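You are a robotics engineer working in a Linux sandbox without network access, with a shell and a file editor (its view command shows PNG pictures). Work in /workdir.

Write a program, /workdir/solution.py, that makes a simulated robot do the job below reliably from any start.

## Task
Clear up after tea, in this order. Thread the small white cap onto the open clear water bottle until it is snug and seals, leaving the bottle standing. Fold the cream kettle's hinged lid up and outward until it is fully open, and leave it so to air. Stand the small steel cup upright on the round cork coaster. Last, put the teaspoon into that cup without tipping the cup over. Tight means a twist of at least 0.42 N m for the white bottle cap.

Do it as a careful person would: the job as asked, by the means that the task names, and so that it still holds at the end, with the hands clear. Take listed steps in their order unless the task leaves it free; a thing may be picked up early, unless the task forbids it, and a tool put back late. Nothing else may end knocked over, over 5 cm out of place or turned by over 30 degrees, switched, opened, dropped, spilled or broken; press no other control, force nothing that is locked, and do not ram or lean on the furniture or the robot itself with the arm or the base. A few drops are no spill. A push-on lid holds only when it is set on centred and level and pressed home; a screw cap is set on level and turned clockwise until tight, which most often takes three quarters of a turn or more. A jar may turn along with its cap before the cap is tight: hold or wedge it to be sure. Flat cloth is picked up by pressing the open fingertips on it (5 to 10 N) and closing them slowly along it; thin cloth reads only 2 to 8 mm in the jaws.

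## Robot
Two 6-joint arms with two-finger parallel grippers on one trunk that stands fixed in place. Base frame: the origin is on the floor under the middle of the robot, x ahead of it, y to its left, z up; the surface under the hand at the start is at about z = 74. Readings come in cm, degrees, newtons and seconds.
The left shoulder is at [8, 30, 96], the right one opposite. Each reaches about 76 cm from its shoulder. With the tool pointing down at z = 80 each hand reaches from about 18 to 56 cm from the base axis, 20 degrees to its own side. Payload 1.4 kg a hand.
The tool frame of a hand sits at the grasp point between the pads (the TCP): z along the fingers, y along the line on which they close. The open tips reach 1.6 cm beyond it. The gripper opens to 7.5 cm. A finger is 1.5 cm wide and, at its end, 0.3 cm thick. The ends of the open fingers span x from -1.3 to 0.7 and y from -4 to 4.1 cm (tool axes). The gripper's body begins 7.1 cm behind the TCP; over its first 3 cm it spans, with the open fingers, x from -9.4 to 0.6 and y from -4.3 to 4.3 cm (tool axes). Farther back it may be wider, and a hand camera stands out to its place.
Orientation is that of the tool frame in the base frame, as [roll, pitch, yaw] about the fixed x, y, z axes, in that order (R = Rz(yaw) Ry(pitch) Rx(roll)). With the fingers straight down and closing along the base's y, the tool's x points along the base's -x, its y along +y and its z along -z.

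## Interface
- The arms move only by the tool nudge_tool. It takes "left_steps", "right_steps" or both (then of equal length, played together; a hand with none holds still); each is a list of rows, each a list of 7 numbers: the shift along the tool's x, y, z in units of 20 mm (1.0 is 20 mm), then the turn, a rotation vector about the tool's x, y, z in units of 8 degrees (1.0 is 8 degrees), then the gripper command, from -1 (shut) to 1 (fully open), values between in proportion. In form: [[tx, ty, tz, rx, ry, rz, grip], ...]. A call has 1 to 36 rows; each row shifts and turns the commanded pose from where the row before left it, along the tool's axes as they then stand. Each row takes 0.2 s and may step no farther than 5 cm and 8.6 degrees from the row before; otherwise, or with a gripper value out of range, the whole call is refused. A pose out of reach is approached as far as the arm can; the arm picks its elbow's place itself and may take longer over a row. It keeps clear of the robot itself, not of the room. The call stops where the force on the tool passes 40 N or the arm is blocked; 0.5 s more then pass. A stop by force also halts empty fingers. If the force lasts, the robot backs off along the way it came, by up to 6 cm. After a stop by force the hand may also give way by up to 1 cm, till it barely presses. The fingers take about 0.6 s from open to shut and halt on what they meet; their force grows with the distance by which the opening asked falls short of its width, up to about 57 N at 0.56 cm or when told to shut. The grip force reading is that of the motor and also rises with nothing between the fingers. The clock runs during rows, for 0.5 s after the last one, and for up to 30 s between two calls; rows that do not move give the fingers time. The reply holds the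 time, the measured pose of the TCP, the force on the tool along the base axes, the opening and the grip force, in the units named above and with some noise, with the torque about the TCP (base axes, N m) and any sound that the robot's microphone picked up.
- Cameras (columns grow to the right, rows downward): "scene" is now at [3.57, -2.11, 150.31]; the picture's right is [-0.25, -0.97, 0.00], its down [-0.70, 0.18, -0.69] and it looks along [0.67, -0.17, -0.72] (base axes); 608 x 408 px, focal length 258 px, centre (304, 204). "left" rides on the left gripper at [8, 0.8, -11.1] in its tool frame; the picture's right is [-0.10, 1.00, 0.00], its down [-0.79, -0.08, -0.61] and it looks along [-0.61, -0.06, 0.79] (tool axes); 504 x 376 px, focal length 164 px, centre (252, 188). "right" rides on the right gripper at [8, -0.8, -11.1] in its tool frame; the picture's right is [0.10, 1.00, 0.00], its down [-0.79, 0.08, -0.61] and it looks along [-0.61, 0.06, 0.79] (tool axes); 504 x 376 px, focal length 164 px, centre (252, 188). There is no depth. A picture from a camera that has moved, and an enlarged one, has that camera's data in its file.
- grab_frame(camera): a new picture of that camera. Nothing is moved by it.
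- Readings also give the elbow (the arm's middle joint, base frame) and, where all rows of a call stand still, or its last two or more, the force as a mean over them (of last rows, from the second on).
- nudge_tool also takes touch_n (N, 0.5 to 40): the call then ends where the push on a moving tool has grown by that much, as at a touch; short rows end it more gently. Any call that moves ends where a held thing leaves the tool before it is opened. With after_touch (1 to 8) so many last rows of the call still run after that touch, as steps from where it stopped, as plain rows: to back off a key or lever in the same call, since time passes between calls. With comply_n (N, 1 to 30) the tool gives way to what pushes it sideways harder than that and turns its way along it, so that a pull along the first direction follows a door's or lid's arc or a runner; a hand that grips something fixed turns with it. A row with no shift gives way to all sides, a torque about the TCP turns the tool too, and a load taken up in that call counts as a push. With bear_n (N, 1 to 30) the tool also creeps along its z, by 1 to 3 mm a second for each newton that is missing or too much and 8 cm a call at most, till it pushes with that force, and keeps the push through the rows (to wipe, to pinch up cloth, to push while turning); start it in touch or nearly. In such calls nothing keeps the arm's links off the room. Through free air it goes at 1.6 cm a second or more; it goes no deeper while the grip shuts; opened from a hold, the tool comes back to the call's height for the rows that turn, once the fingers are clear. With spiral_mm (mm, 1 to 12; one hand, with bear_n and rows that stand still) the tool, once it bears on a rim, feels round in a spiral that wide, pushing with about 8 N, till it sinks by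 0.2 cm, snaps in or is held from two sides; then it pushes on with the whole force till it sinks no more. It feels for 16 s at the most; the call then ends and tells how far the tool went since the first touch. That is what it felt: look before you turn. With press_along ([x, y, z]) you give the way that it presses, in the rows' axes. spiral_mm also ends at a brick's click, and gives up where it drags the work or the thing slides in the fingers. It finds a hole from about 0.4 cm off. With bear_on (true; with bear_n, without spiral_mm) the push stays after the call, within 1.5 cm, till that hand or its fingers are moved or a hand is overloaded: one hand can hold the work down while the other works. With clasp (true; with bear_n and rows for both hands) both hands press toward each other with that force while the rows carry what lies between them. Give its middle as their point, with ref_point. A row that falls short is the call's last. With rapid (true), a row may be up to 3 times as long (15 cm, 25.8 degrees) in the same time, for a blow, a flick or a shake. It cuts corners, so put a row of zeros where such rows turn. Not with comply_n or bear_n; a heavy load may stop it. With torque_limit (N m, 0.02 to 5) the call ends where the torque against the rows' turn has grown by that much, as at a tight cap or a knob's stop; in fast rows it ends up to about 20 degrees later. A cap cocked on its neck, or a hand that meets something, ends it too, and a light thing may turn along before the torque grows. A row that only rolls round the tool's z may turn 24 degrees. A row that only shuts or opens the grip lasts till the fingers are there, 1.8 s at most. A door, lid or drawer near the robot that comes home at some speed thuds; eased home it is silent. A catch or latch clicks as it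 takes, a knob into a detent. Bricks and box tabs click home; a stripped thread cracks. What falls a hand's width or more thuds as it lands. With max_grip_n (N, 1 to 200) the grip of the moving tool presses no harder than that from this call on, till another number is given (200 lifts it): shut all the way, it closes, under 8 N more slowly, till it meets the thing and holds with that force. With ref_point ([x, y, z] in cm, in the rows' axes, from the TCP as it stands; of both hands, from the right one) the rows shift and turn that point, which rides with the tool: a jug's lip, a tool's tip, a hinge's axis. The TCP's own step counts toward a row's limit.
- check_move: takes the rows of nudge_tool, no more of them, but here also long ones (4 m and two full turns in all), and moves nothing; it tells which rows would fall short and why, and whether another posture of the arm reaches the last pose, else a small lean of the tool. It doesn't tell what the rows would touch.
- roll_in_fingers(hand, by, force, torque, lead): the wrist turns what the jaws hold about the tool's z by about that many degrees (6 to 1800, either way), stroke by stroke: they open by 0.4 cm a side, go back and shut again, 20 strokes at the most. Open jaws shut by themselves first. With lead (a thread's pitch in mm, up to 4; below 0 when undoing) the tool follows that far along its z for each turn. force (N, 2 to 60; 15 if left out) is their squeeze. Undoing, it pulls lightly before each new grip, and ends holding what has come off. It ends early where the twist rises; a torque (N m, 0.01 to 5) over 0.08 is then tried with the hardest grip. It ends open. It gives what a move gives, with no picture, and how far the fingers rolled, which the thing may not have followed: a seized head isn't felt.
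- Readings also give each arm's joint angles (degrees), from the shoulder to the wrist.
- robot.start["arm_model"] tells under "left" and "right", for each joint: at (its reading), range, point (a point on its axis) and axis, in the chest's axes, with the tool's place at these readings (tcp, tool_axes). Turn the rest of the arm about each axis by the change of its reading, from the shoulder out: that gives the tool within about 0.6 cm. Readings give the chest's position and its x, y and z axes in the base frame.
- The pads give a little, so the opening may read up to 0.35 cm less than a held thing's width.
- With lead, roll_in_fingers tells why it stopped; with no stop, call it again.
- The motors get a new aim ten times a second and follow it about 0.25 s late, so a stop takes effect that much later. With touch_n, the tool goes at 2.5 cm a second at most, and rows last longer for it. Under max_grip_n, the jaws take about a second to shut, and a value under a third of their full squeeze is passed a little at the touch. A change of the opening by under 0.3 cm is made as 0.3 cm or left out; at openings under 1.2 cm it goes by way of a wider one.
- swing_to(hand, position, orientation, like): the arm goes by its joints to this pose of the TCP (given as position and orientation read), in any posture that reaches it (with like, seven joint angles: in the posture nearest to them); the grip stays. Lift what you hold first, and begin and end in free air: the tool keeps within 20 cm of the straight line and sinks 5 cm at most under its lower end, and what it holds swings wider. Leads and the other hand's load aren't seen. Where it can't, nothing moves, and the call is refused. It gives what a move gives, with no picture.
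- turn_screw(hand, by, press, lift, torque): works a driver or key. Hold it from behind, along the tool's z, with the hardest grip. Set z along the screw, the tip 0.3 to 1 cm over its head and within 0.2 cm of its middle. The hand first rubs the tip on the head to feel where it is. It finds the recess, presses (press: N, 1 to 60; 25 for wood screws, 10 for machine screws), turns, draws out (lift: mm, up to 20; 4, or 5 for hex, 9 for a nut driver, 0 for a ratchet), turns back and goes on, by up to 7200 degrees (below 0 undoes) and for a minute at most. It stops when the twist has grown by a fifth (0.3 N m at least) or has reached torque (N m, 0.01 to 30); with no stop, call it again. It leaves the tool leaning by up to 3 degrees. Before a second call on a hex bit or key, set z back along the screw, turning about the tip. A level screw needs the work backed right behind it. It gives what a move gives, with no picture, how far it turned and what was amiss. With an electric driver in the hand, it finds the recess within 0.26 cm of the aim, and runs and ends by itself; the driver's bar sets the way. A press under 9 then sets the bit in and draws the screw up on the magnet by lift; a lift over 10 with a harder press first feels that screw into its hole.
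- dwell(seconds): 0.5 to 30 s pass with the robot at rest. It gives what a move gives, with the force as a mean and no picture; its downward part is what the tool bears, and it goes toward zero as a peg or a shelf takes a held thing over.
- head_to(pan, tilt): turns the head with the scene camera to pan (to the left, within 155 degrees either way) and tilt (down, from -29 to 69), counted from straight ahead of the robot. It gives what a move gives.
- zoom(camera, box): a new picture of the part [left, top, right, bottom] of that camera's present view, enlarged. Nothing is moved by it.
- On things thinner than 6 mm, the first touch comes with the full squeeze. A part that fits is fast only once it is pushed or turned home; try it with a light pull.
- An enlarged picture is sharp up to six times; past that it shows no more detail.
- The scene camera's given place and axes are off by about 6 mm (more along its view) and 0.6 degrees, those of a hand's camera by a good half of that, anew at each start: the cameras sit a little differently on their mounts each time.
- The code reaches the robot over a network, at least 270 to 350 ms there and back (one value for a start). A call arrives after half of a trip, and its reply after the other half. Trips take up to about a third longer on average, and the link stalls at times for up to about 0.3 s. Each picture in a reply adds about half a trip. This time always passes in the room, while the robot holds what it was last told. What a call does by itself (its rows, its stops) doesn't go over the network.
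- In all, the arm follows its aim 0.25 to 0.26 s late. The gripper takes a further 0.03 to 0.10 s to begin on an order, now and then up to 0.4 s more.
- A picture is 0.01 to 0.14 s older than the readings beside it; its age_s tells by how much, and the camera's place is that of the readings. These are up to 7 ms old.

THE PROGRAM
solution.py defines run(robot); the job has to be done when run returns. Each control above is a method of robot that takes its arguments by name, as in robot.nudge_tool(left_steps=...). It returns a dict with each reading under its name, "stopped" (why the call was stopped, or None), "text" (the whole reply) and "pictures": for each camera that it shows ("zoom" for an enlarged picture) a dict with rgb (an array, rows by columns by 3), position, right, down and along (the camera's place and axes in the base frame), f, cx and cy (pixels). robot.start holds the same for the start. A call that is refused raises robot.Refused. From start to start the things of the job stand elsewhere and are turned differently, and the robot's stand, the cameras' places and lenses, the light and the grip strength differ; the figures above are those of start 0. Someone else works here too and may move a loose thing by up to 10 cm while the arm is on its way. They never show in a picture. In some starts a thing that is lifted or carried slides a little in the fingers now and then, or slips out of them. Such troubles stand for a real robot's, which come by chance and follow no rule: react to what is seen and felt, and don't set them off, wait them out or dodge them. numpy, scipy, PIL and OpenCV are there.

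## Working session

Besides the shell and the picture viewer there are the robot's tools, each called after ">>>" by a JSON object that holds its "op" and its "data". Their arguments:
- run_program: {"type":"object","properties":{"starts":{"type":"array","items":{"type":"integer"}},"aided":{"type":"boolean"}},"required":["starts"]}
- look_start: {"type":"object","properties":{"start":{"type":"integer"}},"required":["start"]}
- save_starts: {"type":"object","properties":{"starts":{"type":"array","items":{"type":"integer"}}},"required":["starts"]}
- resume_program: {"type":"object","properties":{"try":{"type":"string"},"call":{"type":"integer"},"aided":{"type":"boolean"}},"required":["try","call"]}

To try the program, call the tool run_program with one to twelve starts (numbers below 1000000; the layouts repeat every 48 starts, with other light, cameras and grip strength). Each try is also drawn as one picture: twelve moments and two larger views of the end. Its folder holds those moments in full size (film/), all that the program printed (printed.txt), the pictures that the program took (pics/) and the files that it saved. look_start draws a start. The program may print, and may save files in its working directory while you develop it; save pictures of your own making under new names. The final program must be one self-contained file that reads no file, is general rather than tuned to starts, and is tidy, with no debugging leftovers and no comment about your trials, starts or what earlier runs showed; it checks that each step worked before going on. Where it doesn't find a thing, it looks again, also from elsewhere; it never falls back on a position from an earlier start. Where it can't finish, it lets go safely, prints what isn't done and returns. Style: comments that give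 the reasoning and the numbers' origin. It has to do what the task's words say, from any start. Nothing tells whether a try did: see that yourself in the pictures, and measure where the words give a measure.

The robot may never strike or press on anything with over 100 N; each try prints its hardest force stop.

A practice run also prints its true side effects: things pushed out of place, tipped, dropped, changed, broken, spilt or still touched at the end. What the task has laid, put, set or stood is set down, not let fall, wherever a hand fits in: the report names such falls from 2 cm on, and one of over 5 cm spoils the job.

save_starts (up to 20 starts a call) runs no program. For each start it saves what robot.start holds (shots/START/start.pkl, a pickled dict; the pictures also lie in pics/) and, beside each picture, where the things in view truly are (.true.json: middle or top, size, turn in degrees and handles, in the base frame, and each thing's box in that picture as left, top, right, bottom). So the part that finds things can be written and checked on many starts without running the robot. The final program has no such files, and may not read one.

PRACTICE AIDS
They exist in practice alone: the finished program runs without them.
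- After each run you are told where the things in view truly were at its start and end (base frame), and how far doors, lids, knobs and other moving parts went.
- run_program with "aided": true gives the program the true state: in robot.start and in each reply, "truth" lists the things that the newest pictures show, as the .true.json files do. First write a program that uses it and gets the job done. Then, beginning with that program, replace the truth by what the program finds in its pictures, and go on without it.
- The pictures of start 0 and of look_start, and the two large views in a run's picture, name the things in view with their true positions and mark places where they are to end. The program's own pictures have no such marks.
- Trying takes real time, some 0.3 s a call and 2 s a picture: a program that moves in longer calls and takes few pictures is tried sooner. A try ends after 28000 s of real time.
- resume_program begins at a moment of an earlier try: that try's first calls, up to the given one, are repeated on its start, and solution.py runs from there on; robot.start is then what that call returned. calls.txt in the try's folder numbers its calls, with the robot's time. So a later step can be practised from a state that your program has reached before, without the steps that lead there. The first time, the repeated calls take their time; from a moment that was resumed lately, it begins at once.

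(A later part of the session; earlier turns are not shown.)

>>> {"op": "run_program", "data": {"starts": [683,731,687,672,676,679,693,699,704,729,740,746]}}

```text
start 683: the program ran to its end; ended at 482 s after 299 calls; force stops 0; side effects: none; picture: runs/095_start683/film.png
truly, at the start (base frame, cm): water bottle middle [40.5, 18.6, 82.9], turned 3.0 degrees; kettle lid middle [61.3, -7.0, 93.9], turned to -0.0 degrees (shut 0.0, open 82.0); steel cup middle [42.8, -36.4, 76.6], turned -60.0 degrees; coaster middle [42.3, -3.1, 74.3], turned -88.0 degrees; teaspoon middle [30.8, -2.0, 74.7], turned 69.0 degrees; white bottle cap middle [51.0, 18.9, 74.8], turned -180.0 degrees; kettle switch middle [66.5, -16.8, 76.2], turned to -0.0 degrees (shut 0.0, open 14.0); kettle middle [64.1, -7.1, 83.8], turned 0.0 degrees; wipe pack lid middle [74.5, 31.5, 79.0], turned to -0.0 degrees (shut 0.0, open 150.0); wet wipe pack middle [74.5, 31.5, 76.6], turned 112.0 degrees; battery middle [60.5, -61.0, 74.5], turned 90.0 degrees; battery middle [63.0, -61.0, 74.5], turned -100.0 degrees; drying cloth middle [77.9, -47.2, 74.1], its own corners [[88.5, -31.3, 74.2], [62.9, -36.3, 74.5], [67.7, -62.2, 74.1], [93.2, -57.1, 74.3]], 100% lying open
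truly, at the end (base frame, cm): water bottle middle [40.6, 18.7, 82.9], turned 5.0 degrees; kettle lid middle [66.1, -6.8, 99.6], turned to 81.8 degrees (shut 0.0, open 82.0); steel cup middle [41.6, -3.0, 77.2], turned -31.0 degrees; coaster middle [42.3, -3.1, 74.3], turned -88.0 degrees; teaspoon middle [41.8, -5.9, 79.4], turned 91.0 degrees; white bottle cap middle [40.6, 18.7, 91.3], turned 118.0 degrees
truly, parts that move: kettle lid turns from 0 (shut) to 82 (open) degrees: -0 at the start, -0 to 82 on the way, 81.8 at the end; kettle switch turns from 0 (shut) to 14 (open) degrees: -0 at the start, -0 to -0 on the way, 0 at the end; wipe pack lid turns from 0 (shut) to 150 (open) degrees: -0 at the start, -0 to -0 on the way, -0 at the end
All is done.

start 731: the program ran to its end; ended at 469 s after 295 calls; force stops 0; side effects: none; picture: runs/095_start731/film.png
truly, at the start (base frame, cm): water bottle middle [40.5, 18.6, 82.9], turned 3.0 degrees; kettle lid middle [61.3, -7.0, 93.9], turned to -0.0 degrees (shut 0.0, open 82.0); steel cup middle [42.8, -36.4, 76.6], turned -60.0 degrees; coaster middle [42.3, -3.1, 74.3], turned -88.0 degrees; teaspoon middle [30.8, -2.0, 74.7], turned 69.0 degrees; white bottle cap middle [51.0, 18.9, 74.8], turned -180.0 degrees; kettle switch middle [66.5, -16.8, 76.2], turned to -0.0 degrees (shut 0.0, open 14.0); kettle middle [64.1, -7.1, 83.8], turned 0.0 degrees; wipe pack lid middle [74.5, 31.5, 79.0], turned to -0.0 degrees (shut 0.0, open 150.0); wet wipe pack middle [74.5, 31.5, 76.6], turned 112.0 degrees; battery middle [60.5, -61.0, 74.5], turned 90.0 degrees; battery middle [63.0, -61.0, 74.5], turned -100.0 degrees; drying cloth middle [77.9, -47.2, 74.1], its own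 corners [[88.5, -31.3, 74.2], [62.9, -36.3, 74.5], [67.7, -62.2, 74.1], [93.2, -57.1, 74.3]], 100% lying open
truly, at the end (base frame, cm): water bottle middle [40.7, 18.5, 82.9], turned 1.0 degrees; kettle lid middle [66.2, -7.0, 99.6], turned to 81.8 degrees (shut 0.0, open 82.0); steel cup middle [41.6, -2.8, 77.2], turned -27.0 degrees; coaster middle [42.3, -3.1, 74.3], turned -89.0 degrees; teaspoon middle [41.8, -6.0, 79.6], turned 90.0 degrees; white bottle cap middle [40.7, 18.5, 91.3], turned -153.0 degrees
truly, parts that move: kettle lid turns from 0 (shut) to 82 (open) degrees: -0 at the start, -0 to 82 on the way, 81.8 at the end; kettle switch turns from 0 (shut) to 14 (open) degrees: -0 at the start, -0 to -0 on the way, 0 at the end; wipe pack lid turns from 0 (shut) to 150 (open) degrees: -0 at the start, -0 to -0 on the way, -0 at the end
All is done.

start 687: the program ran to its end; ended at 490 s after 335 calls; force stops 0; side effects: none; picture: runs/095_start687/film.png
truly, at the start (base frame, cm): water bottle middle [49.7, 18.3, 82.9], turned -43.0 degrees; kettle lid middle [70.4, -9.9, 93.9], turned to -0.0 degrees (shut 0.0, open 82.0); steel cup middle [55.6, -37.6, 76.6], turned 156.0 degrees; coaster middle [44.0, -6.9, 74.3], turned 130.0 degrees; teaspoon middle [36.2, -19.5, 74.7], turned 14.0 degrees; white bottle cap middle [60.1, 16.0, 74.8], turned -180.0 degrees; kettle middle [73.2, -10.0, 83.8], turned 0.0 degrees; kettle switch middle [75.6, -19.7, 76.2], turned to -0.0 degrees (shut 0.0, open 14.0); wipe pack lid middle [79.5, 36.5, 79.0], turned to -0.0 degrees (shut 0.0, open 150.0); wet wipe pack middle [79.5, 36.5, 76.6], turned 112.0 degrees; used battery box middle [63.0, -65.5, 76.2], turned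 -180.0 degrees
truly, at the end (base frame, cm): water bottle middle [50.2, 18.3, 82.9], turned -42.0 degrees; kettle lid middle [75.4, -10.1, 99.6], turned to 81.8 degrees (shut 0.0, open 82.0); steel cup middle [43.4, -6.7, 77.2], turned 157.0 degrees; coaster middle [44.0, -6.9, 74.3], turned 129.0 degrees; teaspoon middle [42.2, -4.1, 79.4], turned -59.0 degrees; white bottle cap middle [50.2, 18.3, 91.3], turned 146.0 degrees
truly, parts that move: kettle lid turns from 0 (shut) to 82 (open) degrees: -0 at the start, -0 to 82 on the way, 81.8 at the end; kettle switch turns from 0 (shut) to 14 (open) degrees: -0 at the start, -0 to -0 on the way, 0 at the end; wipe pack lid turns from 0 (shut) to 150 (open) degrees: -0 at the start, -0 to -0 on the way, -0 at the end
Setback: the cup isn't where it was.
All is done.

start 672: the program ran to its end; ended at 488 s after 315 calls; force stops 0; side effects: none; picture: runs/095_start672/film.png
truly, at the start (base frame, cm): water bottle middle [45.2, 2.3, 82.9], turned 82.0 degrees; kettle lid middle [65.2, -9.9, 93.9], turned to -0.0 degrees (shut 0.0, open 82.0); steel cup middle [46.9, -33.3, 76.6], turned 36.0 degrees; coaster middle [47.6, -8.7, 74.3], turned 169.0 degrees; teaspoon middle [36.5, -13.0, 74.7], turned 81.0 degrees; white bottle cap middle [54.9, 16.0, 74.8], turned -180.0 degrees; wipe pack lid middle [69.5, 36.5, 79.0], turned to -0.0 degrees (shut 0.0, open 150.0); wet wipe pack middle [69.5, 36.5, 76.6], turned 112.0 degrees; battery middle [55.5, -56.0, 74.5], turned 90.0 degrees; battery middle [58.0, -56.0, 74.5], turned -100.0 degrees; kettle switch middle [70.4, -19.7, 76.2], turned to -0.0 degrees (shut 0.0, open 14.0); kettle middle [68.0, -10.0, 83.8], turned 0.0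 degrees; drying cloth middle [72.9, -42.2, 74.1], its own corners [[83.5, -26.3, 74.2], [57.9, -31.3, 74.5], [62.7, -57.2, 74.1], [88.2, -52.1, 74.3]], 100% lying open; used battery box middle [53.0, -65.5, 76.2], turned -180.0 degrees
truly, at the end (base frame, cm): water bottle middle [45.2, 2.4, 82.9], turned 82.0 degrees; kettle lid middle [70.2, -10.1, 99.6], turned to 81.7 degrees (shut 0.0, open 82.0); steel cup middle [47.0, -8.7, 77.2], turned 36.0 degrees; coaster middle [47.6, -8.7, 74.3], turned 169.0 degrees; teaspoon middle [49.2, -10.6, 79.4], turned 141.0 degrees; white bottle cap middle [45.2, 2.4, 91.3], turned 88.0 degrees; battery middle [55.5, -56.0, 74.5], turned 90.0 degrees; battery middle [58.0, -56.0, 74.5], turned -100.0 degrees; used battery box middle [53.0, -65.5, 76.2], turned -180.0 degrees
truly, parts that move: kettle lid turns from 0 (shut) to 82 (open) degrees: -0 at the start, -0 to 82 on the way, 81.7 at the end; wipe pack lid turns from 0 (shut) to 150 (open) degrees: -0 at the start, -0 to -0 on the way, -0 at the end; kettle switch turns from 0 (shut) to 14 (open) degrees: -0 at the start, -0 to -0 on the way, 0 at the end
All is done.

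start 676: the program ran to its end; ended at 461 s after 298 calls; force stops 0; side effects: none; picture: runs/095_start676/film.png
truly, at the start (base frame, cm): water bottle middle [39.5, 24.1, 82.9], turned -91.0 degrees; kettle lid middle [61.2, 0.1, 93.9], turned to -0.0 degrees (shut 0.0, open 82.0); steel cup middle [34.8, -17.7, 76.6], turned 147.0 degrees; coaster middle [45.3, 0.8, 74.3], turned -171.0 degrees; teaspoon middle [31.1, -3.7, 74.7], turned 39.0 degrees; white bottle cap middle [50.9, 26.0, 74.8], turned -180.0 degrees; battery middle [55.5, -46.0, 74.5], turned 90.0 degrees; used battery box middle [53.0, -55.5, 76.2], turned -180.0 degrees; kettle switch middle [66.4, -9.7, 76.2], turned to -0.0 degrees (shut 0.0, open 14.0); drying cloth middle [72.9, -32.2, 74.1], its own corners [[83.5, -16.3, 74.2], [57.9, -21.3, 74.5], [62.7, -47.2, 74.1], [88.2, -42.1, 74.3]], 100% lying open; kettle middle [64.0, 0.0, 83.8], turned 0.0 degrees; wipe pack lid middle [69.5, 46.5, 79.0], turned to -0.0 degrees (shut 0.0, open 150.0); wet wipe pack middle [69.5, 46.5, 76.6], turned 112.0 degrees
truly, at the end (base frame, cm): water bottle middle [39.5, 24.2, 82.9], turned -92.0 degrees; kettle lid middle [66.1, 0.6, 99.6], turned to 81.8 degrees (shut 0.0, open 82.0); steel cup middle [44.9, -0.2, 77.2], turned -174.0 degrees; coaster middle [45.3, 0.8, 74.3], turned -171.0 degrees; teaspoon middle [44.8, -3.1, 79.4], turned 88.0 degrees; white bottle cap middle [39.5, 24.2, 91.3], turned -149.0 degrees; battery middle [55.5, -46.0, 74.5], turned 90.0 degrees; used battery box middle [53.0, -55.5, 76.2], turned -180.0 degrees; battery middle [58.0, -46.0, 74.5], turned -100.0 degrees
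truly, parts that move: kettle lid turns from 0 (shut) to 82 (open) degrees: -0 at the start, -0 to 82 on the way, 81.8 at the end; kettle switch turns from 0 (shut) to 14 (open) degrees: -0 at the start, -0 to -0 on the way, 0 at the end; wipe pack lid turns from 0 (shut) to 150 (open) degrees: -0 at the start, -0 to -0 on the way, -0 at the end
All is done.

start 679: the program ran to its end; ended at 479 s after 309 calls; force stops 0; side effects: none; picture: runs/095_start679/film.png
truly, at the start (base frame, cm): water bottle middle [47.9, 19.0, 82.9], turned 147.0 degrees; kettle lid middle [69.5, -4.9, 93.9], turned to -0.0 degrees (shut 0.0, open 82.0); steel cup middle [57.3, -26.0, 76.6], turned 154.0 degrees; coaster middle [54.8, -2.4, 74.3], turned 3.0 degrees; teaspoon middle [30.5, -10.5, 74.7], turned -151.0 degrees; white bottle cap middle [59.2, 21.0, 74.8], turned -180.0 degrees; battery middle [60.5, -51.0, 74.5], turned 90.0 degrees; used battery box middle [58.0, -60.5, 76.2], turned -180.0 degrees; wipe pack lid middle [74.5, 41.5, 79.0], turned to -0.0 degrees (shut 0.0, open 150.0); wet wipe pack middle [74.5, 41.5, 76.6], turned 112.0 degrees; kettle switch middle [74.7, -14.7, 76.2], turned to -0.0 degrees (shut 0.0, open 14.0); drying cloth middle [77.9, -37.2, 74.1], its own corners [[88.5, -21.3, 74.2], [62.9, -26.3, 74.5], [67.7, -52.2, 74.1], [93.2, -47.1, 74.3]], 100% lying open; kettle middle [72.3, -5.0, 83.8], turned 0.0 degrees
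truly, at the end (base frame, cm): water bottle middle [48.2, 18.9, 82.9], turned 146.0 degrees; kettle lid middle [74.2, -4.9, 99.6], turned to 81.7 degrees (shut 0.0, open 82.0); steel cup middle [54.6, -3.2, 77.2], turned -131.0 degrees; coaster middle [54.8, -2.4, 74.3], turned 3.0 degrees; teaspoon middle [55.3, -0.3, 79.4], turned -106.0 degrees; white bottle cap middle [48.2, 18.9, 91.3], turned 127.0 degrees; battery middle [60.5, -51.0, 74.5], turned 90.0 degrees; used battery box middle [58.0, -60.5, 76.2], turned -180.0 degrees; battery middle [63.0, -51.0, 74.5], turned -100.0 degrees
truly, parts that move: kettle lid turns from 0 (shut) to 82 (open) degrees: -0 at the start, -0 to 82 on the way, 81.7 at the end; wipe pack lid turns from 0 (shut) to 150 (open) degrees: -0 at the start, -0 to -0 on the way, -0 at the end; kettle switch turns from 0 (shut) to 14 (open) degrees: -0 at the start, -0 to -0 on the way, 0 at the end
All is done.

start 693: the program ran to its end; ended at 492 s after 303 calls; force stops 0; side effects: none; picture: runs/095_start693/film.png
truly, at the start (base frame, cm): water bottle middle [44.6, 7.3, 82.9], turned 152.0 degrees; kettle lid middle [64.6, 8.1, 93.9], turned to -0.0 degrees (shut 0.0, open 82.0); steel cup middle [59.2, -20.6, 76.6], turned -69.0 degrees; coaster middle [50.3, -3.2, 74.3], turned -55.0 degrees; teaspoon middle [33.9, -6.5, 74.7], turned -58.0 degrees; white bottle cap middle [38.9, 19.1, 74.8], turned -135.0 degrees; wipe pack lid middle [37.5, 53.8, 79.0], turned to -0.0 degrees (shut 0.0, open 150.0); wet wipe pack middle [37.4, 53.7, 76.6], turned 157.0 degrees; steel flask middle [63.0, 52.9, 84.6], turned 105.0 degrees; kettle middle [66.6, 10.0, 83.8], turned 45.0 degrees;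 blue bottle cap middle [76.2, 32.2, 89.8], turned -135.0 degrees; frosted bottle middle [76.2, 32.2, 82.1], turned -135.0 degrees; white strainer collar middle [55.5, 64.5, 75.8], turned -135.0 degrees; crumpled wipe middle [48.7, 71.2, 74.8], its own corners [[51.7, 77.5, 74.5], [43.8, 73.5, 75.0], [44.7, 64.2, 74.9], [55.6, 76.0, 74.3]], 51% lying open; kettle switch middle [75.1, 4.9, 76.2], turned to -0.0 degrees (shut 0.0, open 14.0)
truly, at the end (base frame, cm): water bottle middle [45.0, 7.5, 82.9], turned 152.0 degrees; kettle lid middle [68.0, 11.4, 99.6], turned to 82.0 degrees (shut 0.0, open 82.0); steel cup middle [50.1, -3.0, 77.2], turned -38.0 degrees; coaster middle [50.3, -3.2, 74.3], turned -55.0 degrees; teaspoon middle [52.9, -3.9, 79.4], turned 167.0 degrees; wipe pack lid middle [37.5, 53.8, 79.0], turned to -0.0 degrees (shut 0.0, open 150.0); wet wipe pack middle [37.4, 53.7, 76.6], turned 157.0 degrees; white bottle cap middle [45.0, 7.5, 91.3], turned 153.0 degrees; steel flask middle [63.0, 52.9, 84.6], turned 105.0 degrees; white strainer collar middle [55.5, 64.5, 75.8], turned -135.0 degrees
truly, parts that move: kettle lid turns from 0 (shut) to 82 (open) degrees: -0 at the start, -0 to 82 on the way, 82 at the end; wipe pack lid turns from 0 (shut) to 150 (open) degrees: -0 at the start, -0 to -0 on the way, -0 at the end; kettle switch turns from 0 (shut) to 14 (open) degrees: -0 at the start, -0 to -0 on the way, -0 at the end
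All is done.

start 699: the program ran to its end; ended at 473 s after 308 calls; force stops 0; side effects: none; picture: runs/095_start699/film.png
truly, at the start (base frame, cm): water bottle middle [46.3, 15.3, 82.9], turned 125.0 degrees; kettle lid middle [65.0, -9.9, 93.9], turned to -0.0 degrees (shut 0.0, open 82.0); steel cup middle [49.9, -34.0, 76.6], turned -61.0 degrees; coaster middle [46.1, -14.0, 74.3], turned -179.0 degrees; teaspoon middle [30.4, 2.1, 74.7], turned 96.0 degrees; white bottle cap middle [54.7, 16.0, 74.8], turned -180.0 degrees; kettle switch middle [70.2, -19.7, 76.2], turned to -0.0 degrees (shut 0.0, open 14.0); kettle middle [67.8, -10.0, 83.8], turned 0.0 degrees; battery middle [60.5, -56.0, 74.5], turned 90.0 degrees; wipe pack lid middle [74.5, 36.5, 79.0], turned to -0.0 degrees (shut 0.0, open 150.0); wet wipe pack middle [74.5, 36.5, 76.6], turned 112.0 degrees; battery middle [63.0, -56.0, 74.5], turned -100.0 degrees; used battery box middle [58.0, -65.5, 76.2], turned -180.0 degrees; drying cloth middle [77.9, -42.2, 74.1], its own corners [[88.5, -26.3, 74.2], [62.9, -31.3, 74.5], [67.7, -57.2, 74.1], [93.2, -52.1, 74.3]], 100% lying open
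truly, at the end (base frame, cm): water bottle middle [46.4, 15.4, 82.9], turned 127.0 degrees; kettle lid middle [69.9, -10.0, 99.6], turned to 81.8 degrees (shut 0.0, open 82.0); steel cup middle [45.5, -14.4, 77.2], turned -63.0 degrees; coaster middle [46.1, -14.0, 74.3], turned -179.0 degrees; teaspoon middle [46.9, -17.0, 79.4], turned 116.0 degrees; white bottle cap middle [46.4, 15.4, 91.3], turned 108.0 degrees; battery middle [60.5, -56.0, 74.5], turned 90.0 degrees
truly, parts that move: kettle lid turns from 0 (shut) to 82 (open) degrees: -0 at the start, -0 to 82 on the way, 81.8 at the end; kettle switch turns from 0 (shut) to 14 (open) degrees: -0 at the start, -0 to -0 on the way, 0 at the end; wipe pack lid turns from 0 (shut) to 150 (open) degrees: -0 at the start, -0 to -0 on the way, -0 at the end
All is done.

start 704: the program ran to its end; ended at 552 s after 375 calls; force stops 0; side effects: none; picture: runs/095_start704/film.png
truly, at the start (base frame, cm): water bottle middle [61.9, 10.6, 82.9], turned -61.0 degrees; kettle lid middle [71.6, -4.9, 93.9], turned to -0.0 degrees (shut 0.0, open 82.0); steel cup middle [50.7, -29.4, 76.6], turned -151.0 degrees; coaster middle [52.8, -3.5, 74.3], turned -170.0 degrees; teaspoon middle [42.8, -9.5, 74.7], turned -92.0 degrees; white bottle cap middle [61.3, 21.0, 74.8], turned -180.0 degrees; battery middle [65.5, -51.0, 74.5], turned 90.0 degrees; used battery box middle [63.0, -60.5, 76.2], turned -180.0 degrees; kettle switch middle [76.8, -14.7, 76.2], turned to -0.0 degrees (shut 0.0, open 14.0); wipe pack lid middle [79.5, 41.5, 79.0], turned to -0.0 degrees (shut 0.0, open 150.0); kettle middle [74.4, -5.0, 83.8], turned 0.0 degrees; wet wipe pack middle [79.5, 41.5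, 76.6], turned 112.0 degrees
truly, at the end (base frame, cm): water bottle middle [61.6, 11.4, 82.9], turned -63.0 degrees; kettle lid middle [76.3, -4.6, 99.6], turned to 81.8 degrees (shut 0.0, open 82.0); steel cup middle [51.4, -4.5, 77.2], turned -150.0 degrees; coaster middle [51.7, -4.5, 74.3], turned -170.0 degrees; teaspoon middle [51.7, -1.6, 79.4], turned -94.0 degrees; white bottle cap middle [61.6, 11.4, 91.3], turned 151.0 degrees
truly, parts that move: kettle lid turns from 0 (shut) to 82 (open) degrees: -0 at the start, -0 to 82 on the way, 81.8 at the end; kettle switch turns from 0 (shut) to 14 (open) degrees: -0 at the start, -0 to -0 on the way, 0 at the end; wipe pack lid turns from 0 (shut) to 150 (open) degrees: -0 at the start, -0 to -0 on the way, -0 at the end
Setback: the cap isn't between the fingers.
All is done.

start 729: the program ran to its end; ended at 499 s after 335 calls; force stops 0; side effects: none; picture: runs/095_start729/film.png
truly, at the start (base frame, cm): water bottle middle [41.8, 15.5, 82.9], turned -170.0 degrees; kettle lid middle [61.3, -8.4, 93.9], turned to -0.0 degrees (shut 0.0, open 82.0); steel cup middle [41.4, -25.2, 76.6], turned 55.0 degrees; coaster middle [42.4, -7.6, 74.3], turned -68.0 degrees; teaspoon middle [29.9, 3.6, 74.7], turned 118.0 degrees; white bottle cap middle [51.0, 17.5, 74.8], turned -180.0 degrees; kettle switch middle [66.5, -18.2, 76.2], turned to -0.0 degrees (shut 0.0, open 14.0); battery middle [60.5, -51.0, 74.5], turned 90.0 degrees; kettle middle [64.1, -8.5, 83.8], turned 0.0 degrees; battery middle [63.0, -51.0, 74.5], turned -100.0 degrees; used battery box middle [58.0, -60.5, 76.2], turned -180.0 degrees; wipe pack lid middle [74.5, 41.5, 79.0], turned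 to -0.0 degrees (shut 0.0, open 150.0); wet wipe pack middle [74.5, 41.5, 76.6], turned 112.0 degrees; drying cloth middle [77.9, -37.2, 74.1], its own corners [[88.5, -21.3, 74.2], [62.9, -26.3, 74.5], [67.7, -52.2, 74.1], [93.2, -47.1, 74.3]], 100% lying open
truly, at the end (base frame, cm): water bottle middle [42.0, 15.6, 82.9], turned -168.0 degrees; kettle lid middle [66.2, -8.4, 99.6], turned to 81.8 degrees (shut 0.0, open 82.0); steel cup middle [41.9, -7.1, 77.2], turned 84.0 degrees; coaster middle [42.4, -7.6, 74.3], turned -68.0 degrees; teaspoon middle [41.7, -10.0, 79.4], turned 89.0 degrees; white bottle cap middle [42.0, 15.6, 91.3], turned -160.0 degrees; battery middle [60.5, -51.0, 74.5], turned 90.0 degrees; used battery box middle [58.0, -60.5, 76.2], turned -180.0 degrees
truly, parts that move: kettle lid turns from 0 (shut) to 82 (open) degrees: -0 at the start, -0 to 82 on the way, 81.8 at the end; kettle switch turns from 0 (shut) to 14 (open) degrees: -0 at the start, -0 to -0 on the way, 0 at the end; wipe pack lid turns from 0 (shut) to 150 (open) degrees: -0 at the start, -0 to -0 on the way, -0 at the end
Setback: the spoon isn't where it was.
All is done.

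start 740: the program ran to its end; ended at 453 s after 309 calls; force stops 0; side effects: none; picture: runs/095_start740/film.png
truly, at the start (base frame, cm): water bottle middle [46.3, -0.1, 82.9], turned 60.0 degrees; kettle lid middle [61.4, -9.9, 93.9], turned to -0.0 degrees (shut 0.0, open 82.0); steel cup middle [52.8, -35.9, 76.6], turned 29.0 degrees; coaster middle [44.5, -12.8, 74.3], turned -112.0 degrees; teaspoon middle [33.4, -16.0, 74.7], turned 90.0 degrees; white bottle cap middle [51.1, 16.0, 74.8], turned -180.0 degrees; kettle switch middle [66.6, -19.7, 76.2], turned to -0.0 degrees (shut 0.0, open 14.0); kettle middle [64.2, -10.0, 83.8], turned 0.0 degrees; battery middle [65.5, -56.0, 74.5], turned 90.0 degrees; battery middle [68.0, -56.0, 74.5], turned -100.0 degrees; wipe pack lid middle [79.5, 36.5, 79.0], turned to -0.0 degrees (shut 0.0, open 150.0); wet wipe pack middle [79.5, 36.5, 76.6], turned 112.0 degrees; used battery box middle [63.0, -65.5, 76.2], turned -180.0 degrees
truly, at the end (base frame, cm): water bottle middle [46.5, 0.2, 82.9], turned 60.0 degrees; kettle lid middle [66.3, -9.9, 99.6], turned to 81.9 degrees (shut 0.0, open 82.0); steel cup middle [44.4, -12.8, 77.2], turned 28.0 degrees; coaster middle [44.5, -12.8, 74.3], turned -113.0 degrees; teaspoon middle [45.7, -15.4, 79.4], turned 117.0 degrees; white bottle cap middle [46.5, 0.2, 91.3], turned 64.0 degrees
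truly, parts that move: kettle lid turns from 0 (shut) to 82 (open) degrees: -0 at the start, -0 to 82 on the way, 81.9 at the end; kettle switch turns from 0 (shut) to 14 (open) degrees: -0 at the start, -0 to -0 on the way, 0 at the end; wipe pack lid turns from 0 (shut) to 150 (open) degrees: -0 at the start, -0 to -0 on the way, -0 at the end
All is done.

start 746: the program ran to its end; ended at 481 s after 307 calls; force stops 0; side effects: none; picture: runs/095_start746/film.png
truly, at the start (base frame, cm): water bottle middle [35.4, 8.2, 82.9], turned 2.0 degrees; kettle lid middle [64.7, -4.9, 93.9], turned to -0.0 degrees (shut 0.0, open 82.0); steel cup middle [45.0, -28.5, 76.6], turned -35.0 degrees; coaster middle [47.6, 4.0, 74.3], turned -134.0 degrees; teaspoon middle [36.2, -9.6, 74.7], turned -77.0 degrees; white bottle cap middle [54.4, 21.0, 74.8], turned -180.0 degrees; battery middle [60.5, -51.0, 74.5], turned 90.0 degrees; battery middle [63.0, -51.0, 74.5], turned -100.0 degrees; kettle switch middle [69.9, -14.7, 76.2], turned to -0.0 degrees (shut 0.0, open 14.0); wipe pack lid middle [74.5, 41.5, 79.0], turned to -0.0 degrees (shut 0.0, open 150.0); used battery box middle [58.0, -60.5, 76.2], turned -180.0 degrees; kettle middle [67.5, -5.0, 83.8], turned 0.0 degrees; wet wipe pack middle [74.5, 41.5, 76.6], turned 112.0 degrees; drying cloth middle [77.9, -37.2, 74.1], its own corners [[88.5, -21.3, 74.2], [62.9, -26.3, 74.5], [67.7, -52.2, 74.1], [93.2, -47.1, 74.3]], 100% lying open
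truly, at the end (base frame, cm): water bottle middle [35.3, 8.3, 82.9], turned 3.0 degrees; kettle lid middle [69.9, -5.3, 99.6], turned to 81.7 degrees (shut 0.0, open 82.0); steel cup middle [47.0, 3.9, 77.2], turned -31.0 degrees; coaster middle [47.6, 4.0, 74.3], turned -134.0 degrees; teaspoon middle [47.9, 6.7, 79.4], turned -106.0 degrees; white bottle cap middle [35.3, 8.3, 91.3], turned 66.0 degrees; battery middle [60.5, -51.0, 74.5], turned 90.0 degrees; used battery box middle [58.0, -60.5, 76.2], turned -180.0 degrees; battery middle [63.0, -51.0, 74.5], turned -100.0 degrees
truly, parts that move: kettle lid turns from 0 (shut) to 82 (open) degrees: -0 at the start, -0 to 82 on the way, 81.7 at the end; kettle switch turns from 0 (shut) to 14 (open) degrees: -0 at the start, -0 to -0 on the way, 0 at the end; wipe pack lid turns from 0 (shut) to 150 (open) degrees: -0 at the start, -0 to -0 on the way, -0 at the end
All is done.
```

```bash
cd /workdir && ls runs/095_start704 && cat runs/095_start704/printed.txt && cut -c1-230 runs/095_start704/calls.txt | sed -n 1,12p; grep -n "isn't between the fingers" -B22 -A8 solution.py | head -120
```

```text
calls.txt
film
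film.png
pics
printed.txt
solution.py
Setback: the cap isn't between the fingers.
All is done.
1 2.1 s nudge_tool
2 4.3 s nudge_tool
3 6.5 s nudge_tool
4 8.6 s nudge_tool
5 9.9 s head_to
6 10.2 s grab_frame
7 10.6 s zoom
8 11.0 s zoom
9 11.5 s grab_frame
10 14.2 s nudge_tool
11 14.5 s grab_frame
12 18.2 s nudge_tool
1189-        if now.is_there:
1190-            rig.things[name], has_left = now, before.pose.distance(now.pose, per_degree=0.15) > 1.5
1191-            break
1192-    if has_left:
1193-        rig.spot(name, cameras[0])
1194-        raise Setback(f"the {name} isn't where it was")
1195-    return rig.things[name].pose @ before.pose.inverse()
1196-
1197-
1198-def take(rig, arm, name, grip, gap):
1199-    """Picks a thing up from above, with the jaws open by `gap`, watching it on the way down."""
1200-    arm.jaws(gap)
1201-    arm.travel(grip.shifted(HOVER * UP))
1202-    grip = look_again(rig, name, [arm.hand, "scene"]) @ grip
1203-    arm.reach(grip.shifted(2.6 * UP), within=0.2)  # the fingertips are just above even the cup's rim
1204-    grip = look_again(rig, name, [arm.hand, "scene"]) @ grip
1205-    arm.engaged = True
1206-    arm.reach(grip, step=0.6)
1207-    if name == "spoon":  # from 3 mm up, the jaws would ride over it; so their ends rest on the table, with some 3 N
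1208-        arm.slide(grip.shifted(-0.4 * UP), step=0.3)
1209-    arm.jaws(0, SQUEEZE[name])
1210-    if not WIDTHS[name][0] < arm.gap < WIDTHS[name][1]:
1211:        raise Setback(f"the {name} isn't between the fingers")
1212-    home = rig.things.pop(name).pose
1213-    arm.load = Load(name, arm.pose.inverse() @ home, home, arm.gap)
1214-    arm.load.held.p[1] = (grip.inverse() @ home).p[1]  # wherever the hand has got to, the jaws centre what they shut on
1215-    arm.slide(arm.pose.shifted(3 * UP), step=0.8)
1216-    see_load(rig, arm)
1217-
1218-
1219-def see_load(rig, arm):
--
1365-    The open jaws pass it with 3 mm a side. The calibration is less sure than that for a level hand,
1366-    so the last word on the grip is with the hand's own camera.
1367-    """
1368-    arm, ahead = rig.arms["right"], level(heading_of(grip.R))
1369-    arm.jaws(OPEN)
1370-    arm.travel(grip.shifted(-7 * ahead))
1371-    grip = grip.shifted(look_again(rig, "bottle", ["scene"]).p)
1372-    arm.reach(grip.shifted(-4 * ahead))
1373-    rig.picture("right")
1374-    axes = np.array([ahead, np.cross(UP, ahead), UP])
1375-    ways = np.block([[axes * [[1], [1], [0.7]], 0 * axes], [0 * axes[:2], 1.5 * axes[:2]]])
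1376-    seen = max((rig.look("bottle", "right", ways=ways, reach=reach, any_edge=True) for reach in (0.4, 0.8)),
1377-               key=lambda thing: thing.fit)
1378-    if not seen.is_there and np.linalg.norm(look_again(rig, "bottle", ["scene"]).p) > 0.3:
1379-        raise Setback("the bottle isn't before the fingers")
1380-    if seen.fit > 0.35:  # before a bright wall, one side of the clear bottle may not show
1381-        grip = seen.pose @ rig.things["bottle"].pose.inverse() @ grip
1382-        arm.reach(grip.shifted(-4 * ahead))
1383-    arm.engaged = True
1384-    arm.reach(grip, step=0.6, within=0.35)  # finer corrections would only roll the bottle along a finger
1385-    arm.jaws(0, squeeze=HARDEST)  # the bottle is stiff, and under 35 N it would roll out at the cap's twist
1386-    if arm.gap < 6.2:
1387:        raise Setback("the bottle isn't between the fingers")
1388-    # The grip shifts and tilts the bottle a little; it is the neck's place that counts from here on.
1389-    now = rig.look("bottle", ways=np.diag([0.5, 0.5, 0, 1.0, 1.0, 0]))
1390-    if now.is_there and now.fit > 0.8:
1391-        rig.things["bottle"].pose = Pose([*now.pose.at([0, 0, BOTTLE_HEIGHT])[:2], TABLE], np.eye(3))
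1392-
1393-
1394-def feel_onto_neck(arm, mouth, heading):
1395-    """Sets the cap on the neck's mouth and circles it there under 3 N. True if it drops over the neck.
--
1432-    rig.things["bottle"].shape = CAPPED_BOTTLE
1433-    arm.let_go(CAP_GAP)
1434-
1435-
1436-def stroke(rig, lean, start, end):
1437-    """Takes the cap at the heading `start` and turns it toward `end`. Returns the turn, and whether it got tight.
1438-
1439-    The twist rises by up to 0.1 N m a degree once the cap is home, and from about 1.1 N m the cap would roll
1440-    out of the fingers. So it is read after each piece of the stroke, and the pieces shrink as it nears its mark.
1441-    """
1442-    arm = rig.arms["left"]
1443-
1444-    def sweep(start, end, step, up=0.0):
1445-        headings = np.linspace(start, end, int(abs(end - start) / step) + 2)
1446-        return arm.joints(on_cap(rig, headings, lean).shifted(up * UP))
1447-
1448-    # The open hand goes back a little higher: a moving arm may sag by 1 cm, onto the bottle's shoulder.
1449-    arm.glide(sweep(heading_of(arm.pose.R), start, 6, up=1.2))
1450-    arm.reach(on_cap(rig, start, lean).shifted(0.15 * UP))  # coming down, the joints run that much over
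1451-    arm.jaws(0, SQUEEZE["cap"])
1452-    if arm.gap < WIDTHS["cap"][0]:
1453-        rig.cap = "off" if arm.gap > 3.0 else "on"  # the jaws are on the bare neck, or have missed the bottle
1454:        raise Setback("the cap isn't between the fingers")
1455-    way, heading, twist = np.sign(end - start), start, 0.0
1456-    push = [0, 0, -3, 0, 0, 0] if way < 0 else None  # 3 N help the thread to take
1457-    while (end - heading) * way > 1 and twist < CAP_TWIST + 0.15 * (way > 0):
1458-        piece = way * min(max((CAP_TWIST + 0.2 - twist) / 0.1, 2), abs(end - heading))
1459-        if arm.follow(sweep(heading, heading + piece, 3)[1:], push=push):
1460-            raise Setback("the left hand lost its hold on the cap")
1461-        heading, twist = heading + piece, -way * arm.torque[2]
1462-    turn = abs(wrap(heading_of(arm.pose.R) - start))
--
1623-        if stopped or arm.gap < 1.5:
1624-            raise Setback("the knob slipped from the fingers")
1625-        if arm.pose.p[2] > height + 1.8:
1626-            break
1627-    press_with(0.0)
1628-    helper.slide(spout.shifted(0.8 * UP))
1629-    return arm.pose.p[2] > height + 1.0
1630-
1631-
1632-def lift_lid(rig, arm, helper, knob, press, prop):
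1633-    """Lifts the lid by its knob till the helper's fingers fit under it, and leaves it lying on them."""
1634-    side = SIDE[arm.hand]
1635-    grip = on_knob(rig.things["kettle"], *knob)
1636-    arm.jaws(5.0)
1637-    arm.travel(short_of(grip))
1638-    look_again(rig, "kettle", ["scene"], ways=SHIFTED)  # the hand hides the handle, which shows the turn
1639-    kettle = rig.things["kettle"]
1640-    grip, spout = on_knob(kettle, *knob), on_spout(kettle, -side, *press)
1641-    arm.engaged = True
1642-    arm.reach(grip, step=0.6, within=0.25)
1643-    arm.jaws(0, squeeze=HARDEST)
1644-    if not 1.7 < arm.gap < 2.8:
1645:        raise Setback("the knob isn't between the fingers")
1646-    helper.jaws(0)
```

View /workdir/runs/095_start704/film.png

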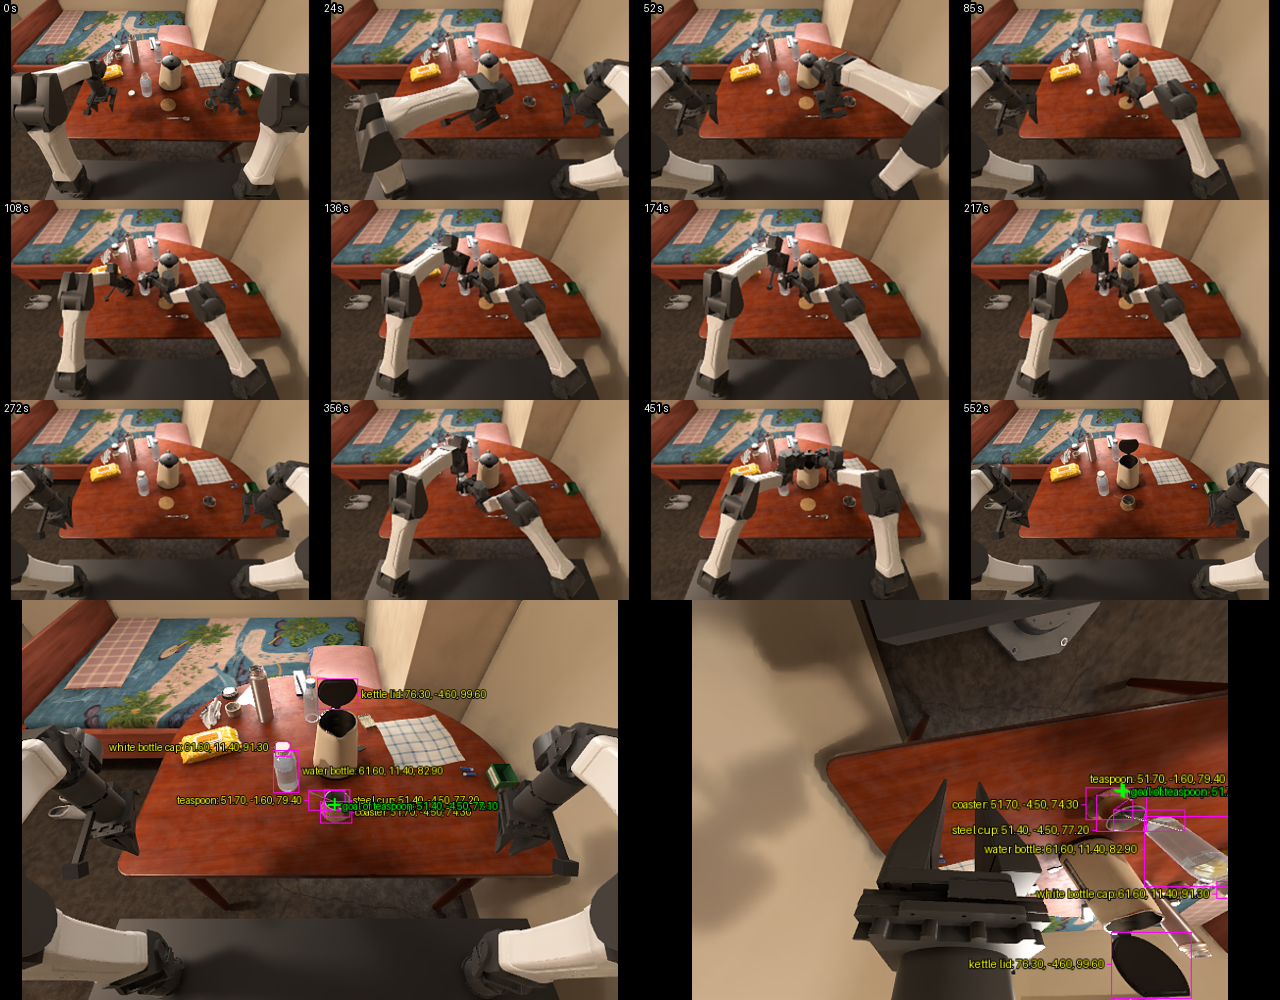

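```bash
cd /workdir && grep -n -i -E "tight|twist" solution.py | head -40
```

```text
435:CAP_SEAT = 16.95  # the height of the cap's lower edge on the start of the thread; tight, it is 0.5 lower
936:        self.cap = "off"  # then "on" the bottle's neck, then "tight"
1150:SQUEEZE = {"cap": 45, "cup": 25, "spoon": 25}  # N; the cap's has to bear its twist
1294:CAP_TWIST = 0.72  # N m: the 0.42 that are asked, up to 0.15 of joint friction in the reading, and as much to spare
1328:    exceed the 20 degrees or so by which the arm winds up against a tight cap.
1385:    arm.jaws(0, squeeze=HARDEST)  # the bottle is stiff, and under 35 N it would roll out at the cap's twist
1397:    Twisting it to and fro keeps it from sticking. That has to end soon after the drop, as a twist
1437:    """Takes the cap at the heading `start` and turns it toward `end`. Returns the turn, and whether it got tight.
1439:    The twist rises by up to 0.1 N m a degree once the cap is home, and from about 1.1 N m the cap would roll
1455:    way, heading, twist = np.sign(end - start), start, 0.0
1457:    while (end - heading) * way > 1 and twist < CAP_TWIST + 0.15 * (way > 0):
1458:        piece = way * min(max((CAP_TWIST + 0.2 - twist) / 0.1, 2), abs(end - heading))
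1461:        heading, twist = heading + piece, -way * arm.torque[2]
1464:    return turn, twist >= CAP_TWIST
1467:def tighten(rig, lean, first, last):
1468:    """Turns the cap clockwise till it is tight. One high twist may be a snag, so the next grip has to meet it, too."""
1469:    was_tight = False
1471:        # A high twist pulls the right hand round toward the sweep's start, so the next grip keeps away from there.
1472:        turn, is_tight = stroke(rig, lean, min(first, last + 60) if was_tight else first, last)
1473:        if is_tight and was_tight and turn < 35:
1475:        rig.cap_turn, was_tight = rig.cap_turn + turn, is_tight
1477:    raise Setback("the cap turns without getting tight")
1481:    """The right hand holds the bottle; the left one sets the cap on and screws it tight."""
1504:    tighten(rig, lean, first, last)
1509:        tighten(rig, lean, first, last)
1510:    rig.cap = "tight"
1515:    """The cap was felt to be tight, and the bottle is seen standing."""
1516:    return rig.cap == "tight" and rig.locate("bottle").is_there
```

```bash
cd /workdir && awk '$2>170 && $2<380' runs/095_start704/calls.txt | awk '{printf "%s:%s:%s ", $1,$2,substr($4,1,5)} END{print ""}'; ls runs/095_start704/pics | grep png | tr '\n' ' '; ls runs/095_start704/film; sed -n 1462,1517p solution.py; cat dev/mont.py | head -30
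```

```text
121:170.8:nudge 122:172.2:nudge 123:173.5:nudge 124:174.9:nudge 125:176.3:nudge 126:177.7:nudge 127:179.1:nudge 128:180.2:nudge 129:181.2:nudge 130:182.8:nudge 131:185.7:nudge 132:186.7:nudge 133:188.1:nudge 134:189.7:nudge 135:191.1:nudge 136:192.5:nudge 137:193.8:nudge 138:195.2:nudge 139:196.6:nudge 140:198.0:nudge 141:199.0:nudge 142:200.0:nudge 143:202.0:nudge 144:205.0:nudge 145:205.9:nudge 146:206.9:nudge 147:207.9:nudge 148:208.9:nudge 149:210.2:dwell 150:211.4:nudge 151:212.5:nudge 152:213.5:nudge 153:215.1:nudge 154:216.6:nudge 155:218.0:nudge 156:219.4:nudge 157:220.8:nudge 158:222.2:nudge 159:223.7:nudge 160:225.1:nudge 161:226.0:nudge 162:227.0:nudge 163:228.2:nudge 164:231.2:nudge 165:232.3:nudge 166:233.3:nudge 167:234.3:nudge 168:235.3:nudge 169:236.6:dwell 170:237.6:swing 171:238.6:nudge 172:239.6:nudge 173:240.5:nudge 174:241.5:nudge 175:242.8:dwell 176:243.8:swing 177:246.2:nudge 178:247.9:dwell 179:248.2:zoom 180:248.7:zoom 181:249.1:zoom 182:249.5:zoom 183:249.9:zoom 184:251.1:nudge 185:252.3:nudge 186:254.5:nudge 187:255.4:nudge 188:256.6:nudge 189:259.0:nudge 190:264.4:nudge 191:272.4:nudge 192:272.7:zoom 193:273.1:zoom 194:273.6:zoom 195:274.0:zoom 196:274.4:zoom 197:277.4:nudge 198:284.4:nudge 199:285.4:nudge 200:285.6:zoom 201:287.2:nudge 202:288.2:nudge 203:288.4:grab_ 204:288.9:zoom 205:289.3:zoom 206:290.6:nudge 207:291.6:nudge 208:293.8:nudge 209:295.5:nudge 210:295.8:zoom 211:297.1:nudge 212:303.0:nudge 213:304.2:nudge 214:305.2:nudge 215:307.0:nudge 216:308.6:nudge 217:309.9:nudge 218:311.3:nudge 219:312.7:nudge 220:314.2:nudge 221:315.6:nudge 222:317.0:nudge 223:318.1:nudge 224:319.1:nudge 225:320.3:nudge 226:323.3:nudge 227:324.3:nudge 228:325.7:nudge 229:327.3:nudge 230:328.6:nudge 231:330.1:nudge 232:331.5:nudge 233:333.0:nudge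 234:334.4:nudge 235:335.8:nudge 236:336.9:nudge 237:337.9:nudge 238:339.5:nudge 239:342.6:nudge 240:343.7:nudge 241:345.1:nudge 242:346.7:nudge 243:347.6:nudge 244:348.6:nudge 245:349.6:nudge 246:350.8:nudge 247:352.2:nudge 248:353.2:nudge 249:354.4:nudge 250:355.7:nudge 251:357.3:nudge 252:358.3:nudge 253:359.6:nudge 254:362.0:nudge 255:362.9:nudge 256:364.1:nudge 257:366.3:nudge 258:370.7:nudge 259:378.7:nudge 260:379.0:zoom 261:379.4:zoom 262:379.9:zoom 
000_left.png 000_right.png 000_scene.png 007_scene.png 008_zoom.png 009_zoom.png 010_left.png 012_left.png 015_left.png 017_left.png 020_left.png 022_left.png 025_left.png 027_right.png 030_right.png 032_right.png 035_right.png 037_right.png 040_right.png 043_right.png 045_zoom.png 046_zoom.png 047_zoom.png 048_zoom.png 050_zoom.png 051_zoom.png 052_zoom.png 053_zoom.png 054_zoom.png 055_zoom.png 056_zoom.png 058_zoom.png 059_zoom.png 060_zoom.png 061_zoom.png 062_zoom.png 063_zoom.png 064_zoom.png 065_zoom.png 070_zoom.png 073_right.png 074_zoom.png 075_zoom.png 083_zoom.png 087_left.png 088_zoom.png 090_left.png 091_zoom.png 097_zoom.png 100_zoom.png 210_zoom.png 211_zoom.png 212_zoom.png 213_zoom.png 214_zoom.png 225_zoom.png 226_zoom.png 227_zoom.png 228_zoom.png 229_zoom.png 233_zoom.png 237_right.png 238_zoom.png 239_zoom.png 244_zoom.png 299_zoom.png 300_zoom.png 301_zoom.png 302_zoom.png 303_zoom.png 304_zoom.png 305_zoom.png 306_zoom.png 310_zoom.png 350_zoom.png 351_zoom.png 352_zoom.png 353_zoom.png 354_zoom.png 355_zoom.png 359_right.png 360_zoom.png 362_right.png 363_zoom.png 367_zoom.png 369_right.png 370_zoom.png 371_zoom.png 377_right.png 378_zoom.png 381_zoom.png 382_zoom.png 383_zoom.png 384_zoom.png 385_zoom.png 386_zoom.png 390_right.png 391_zoom.png 394_right.png 395_zoom.png 400_zoom.png 402_right.png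 403_zoom.png 404_zoom.png 413_zoom.png 414_zoom.png 415_zoom.png 416_zoom.png 417_zoom.png 418_zoom.png 419_zoom.png 00_0s.png
01_24s.png
02_52s.png
03_85s.png
04_108s.png
05_136s.png
06_174s.png
07_217s.png
08_272s.png
09_356s.png
10_451s.png
11_552s.png
    turn = abs(wrap(heading_of(arm.pose.R) - start))
    arm.let_go(CAP_GAP)
    return turn, twist >= CAP_TWIST


def tighten(rig, lean, first, last):
    """Turns the cap clockwise till it is tight. One high twist may be a snag, so the next grip has to meet it, too."""
    was_tight = False
    while rig.cap_turn < 900:
        # A high twist pulls the right hand round toward the sweep's start, so the next grip keeps away from there.
        turn, is_tight = stroke(rig, lean, min(first, last + 60) if was_tight else first, last)
        if is_tight and was_tight and turn < 35:
            return
        rig.cap_turn, was_tight = rig.cap_turn + turn, is_tight
    rig.cap_turn = 0.0
    raise Setback("the cap turns without getting tight")


def cap_bottle(rig):
    """The right hand holds the bottle; the left one sets the cap on and screws it tight."""
    arm = rig.arms["left"]
    rig.locate("bottle")
    if rig.cap == "off":
        try:
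            rig.locate("cap")
        except Setback:
            rig.cap = "on"  # having slipped, it may lie on the neck; the fingers will tell
            raise
    try:
        grip, (heading, lean, first, last) = plan_hold(rig)
    except Setback:
        if rig.cap == "off":
            bring_out(rig, "cap", on_loose_cap(rig, *grid(range(-180, 180, 5), range(-30, 56, 5))), CAP_GAP)
        raise
    hold_bottle(rig, grip)
    if rig.cap == "off":
        set_cap_on(rig, heading, lean, first)
    else:
        arm.jaws(CAP_GAP)
        arm.travel(on_cap(rig, first, lean).shifted(3.2 * UP))
        arm.engaged = True
    # The thread is some 450 degrees long. A cap that jams much sooner may sit cocked, and is started anew.
    tighten(rig, lean, first, last)
    if rig.cap_turn < 400:
        for _ in range(int(rig.cap_turn / (first - last)) + 2):
            stroke(rig, lean, last, first)
        rig.cap_turn = 0.0
        tighten(rig, lean, first, last)
    rig.cap = "tight"
    arm.withdraw()


def is_capped(rig):
    """The cap was felt to be tight, and the bottle is seen standing."""
    return rig.cap == "tight" and rig.locate("bottle").is_there

import sys
from PIL import Image, ImageDraw
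def mont(files,out,cols=3,w=None,labels=True):
    ims=[Image.open(f).convert('RGB') if isinstance(f,str) else Image.fromarray(f) for f in files]
    W=w or max(i.width for i in ims)
    ims=[i.resize((W,int(i.height*W/i.width)),Image.LANCZOS) if w else i for i in ims]
    H=max(i.height for i in ims)
    M=Image.new('RGB',(W*min(cols,len(ims)),H*((len(ims)+cols-1)//cols)))
    d=ImageDraw.Draw(M)
    for k,i in enumerate(ims):
        M.paste(i,(W*(k%cols),H*(k//cols)))
        if labels and isinstance(files[k],str): d.text((W*(k%cols)+3,H*(k//cols)+3),'/'.join(files[k].split('/')[-3::2]),fill=(255,255,0))
    M.save(out)
if __name__=='__main__':
    mont(sys.argv[4:],sys.argv[1],int(sys.argv[2]),int(sys.argv[3]) or None)
```

```bash
cd /workdir && P=runs/095_start704 && python3 dev/mont.py /tmp/m704.png 3 420 $P/film/07_217s.png $P/pics/210_zoom.png $P/pics/211_zoom.png $P/pics/225_zoom.png $P/pics/229_zoom.png $P/pics/299_zoom.png && grep -n -E "dwell|swing_to" -B14 -A12 solution.py | sed -n 1,110p
```

```text
748-            reply = self.rig.call("nudge_tool", **{self.hand + "_steps": rows}, **options)
749-            stopped, self.command = reply["stopped"], part[-1]
750-            if "meet the robot's body" in reply["text"]:
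751-                self.barred.append(inverse(self.hand, path[-1]))
752-            if stopped or "out of reach" in reply["text"]:
753-                for arm in self.rig.arms.values() if stopped else [self]:  # a stop cuts both arms' commands short
754-                    arm.rest()
755-            self.feel_load(stopped)
756-            if stopped:
757-                return stopped
758-        return None
759-
760-    def rest(self):
761-        """Makes the command known again, as rows only add to it: a swing to the present pose sets it outright."""
762:        now = self.rig.call("dwell", seconds=0.5)
763-        self.command = self.read
764-        with suppress(Setback):
765:            self.rig.call("swing_to", hand=self.hand, position=now[self.hand + "_position"],
766-                          orientation=now[self.hand + "_orientation"], like=now[self.hand + "_joint angles"])
767-
768-    def give(self, q, push):
769-        """How far the joints give under a force (N) and a torque (N m) of the tool, in base axes."""
770-        here = forward(self.hand, q)
771-        slopes = np.array([here.error_to(forward(self.hand, q + 0.1 * step)) * 10 for step in np.eye(6)])
772-        return slopes @ (np.asarray(push) * np.repeat([np.degrees(0.01), 1], 3)) / STIFFNESS
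773-
774-    def pushing(self, q, force):
775-        """The command that makes the tool, held at joint angles q, push with this force."""
776-        return forward(self.hand, q + self.give(q, np.r_[force, 0, 0, 0]))
777-
--
1846-         Step("put the spoon into the cup", put_spoon, is_in_cup))
1847-ROUNDS = 16  # one for each step, one for the last check, and the rest for setbacks
1848-
1849-
1850-def get_bearings(rig):
1851-    """Calibrates and finds all things, as they are in the way of the steps that don't need them."""
1852-    rig.calibrate()
1853-    for name in SHAPES:
1854-        with suppress(Setback):
1855-            rig.locate(name)
1856-
1857-
1858-def recover(rig):
1859-    """Lets what may have fallen come to rest, and sees what has changed before the arms move."""
1860:    rig.call("dwell", seconds=1.0)
1861-    rig.survey()
1862-
1863-
1864-def give_up(rig):
1865-    """Clears the hands. A load that can't be put back is lowered till it meets something."""
1866-    with suppress(Setback):
1867-        clear_hands(rig)
1868-    for arm in rig.arms.values():
1869-        with suppress(Setback):
1870-            if arm.load:
1871-                arm.slide(arm.pose.shifted((TABLE - arm.pose.p[2]) * UP), step=0.5, touch_n=10)
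1872-            if arm.engaged:
```

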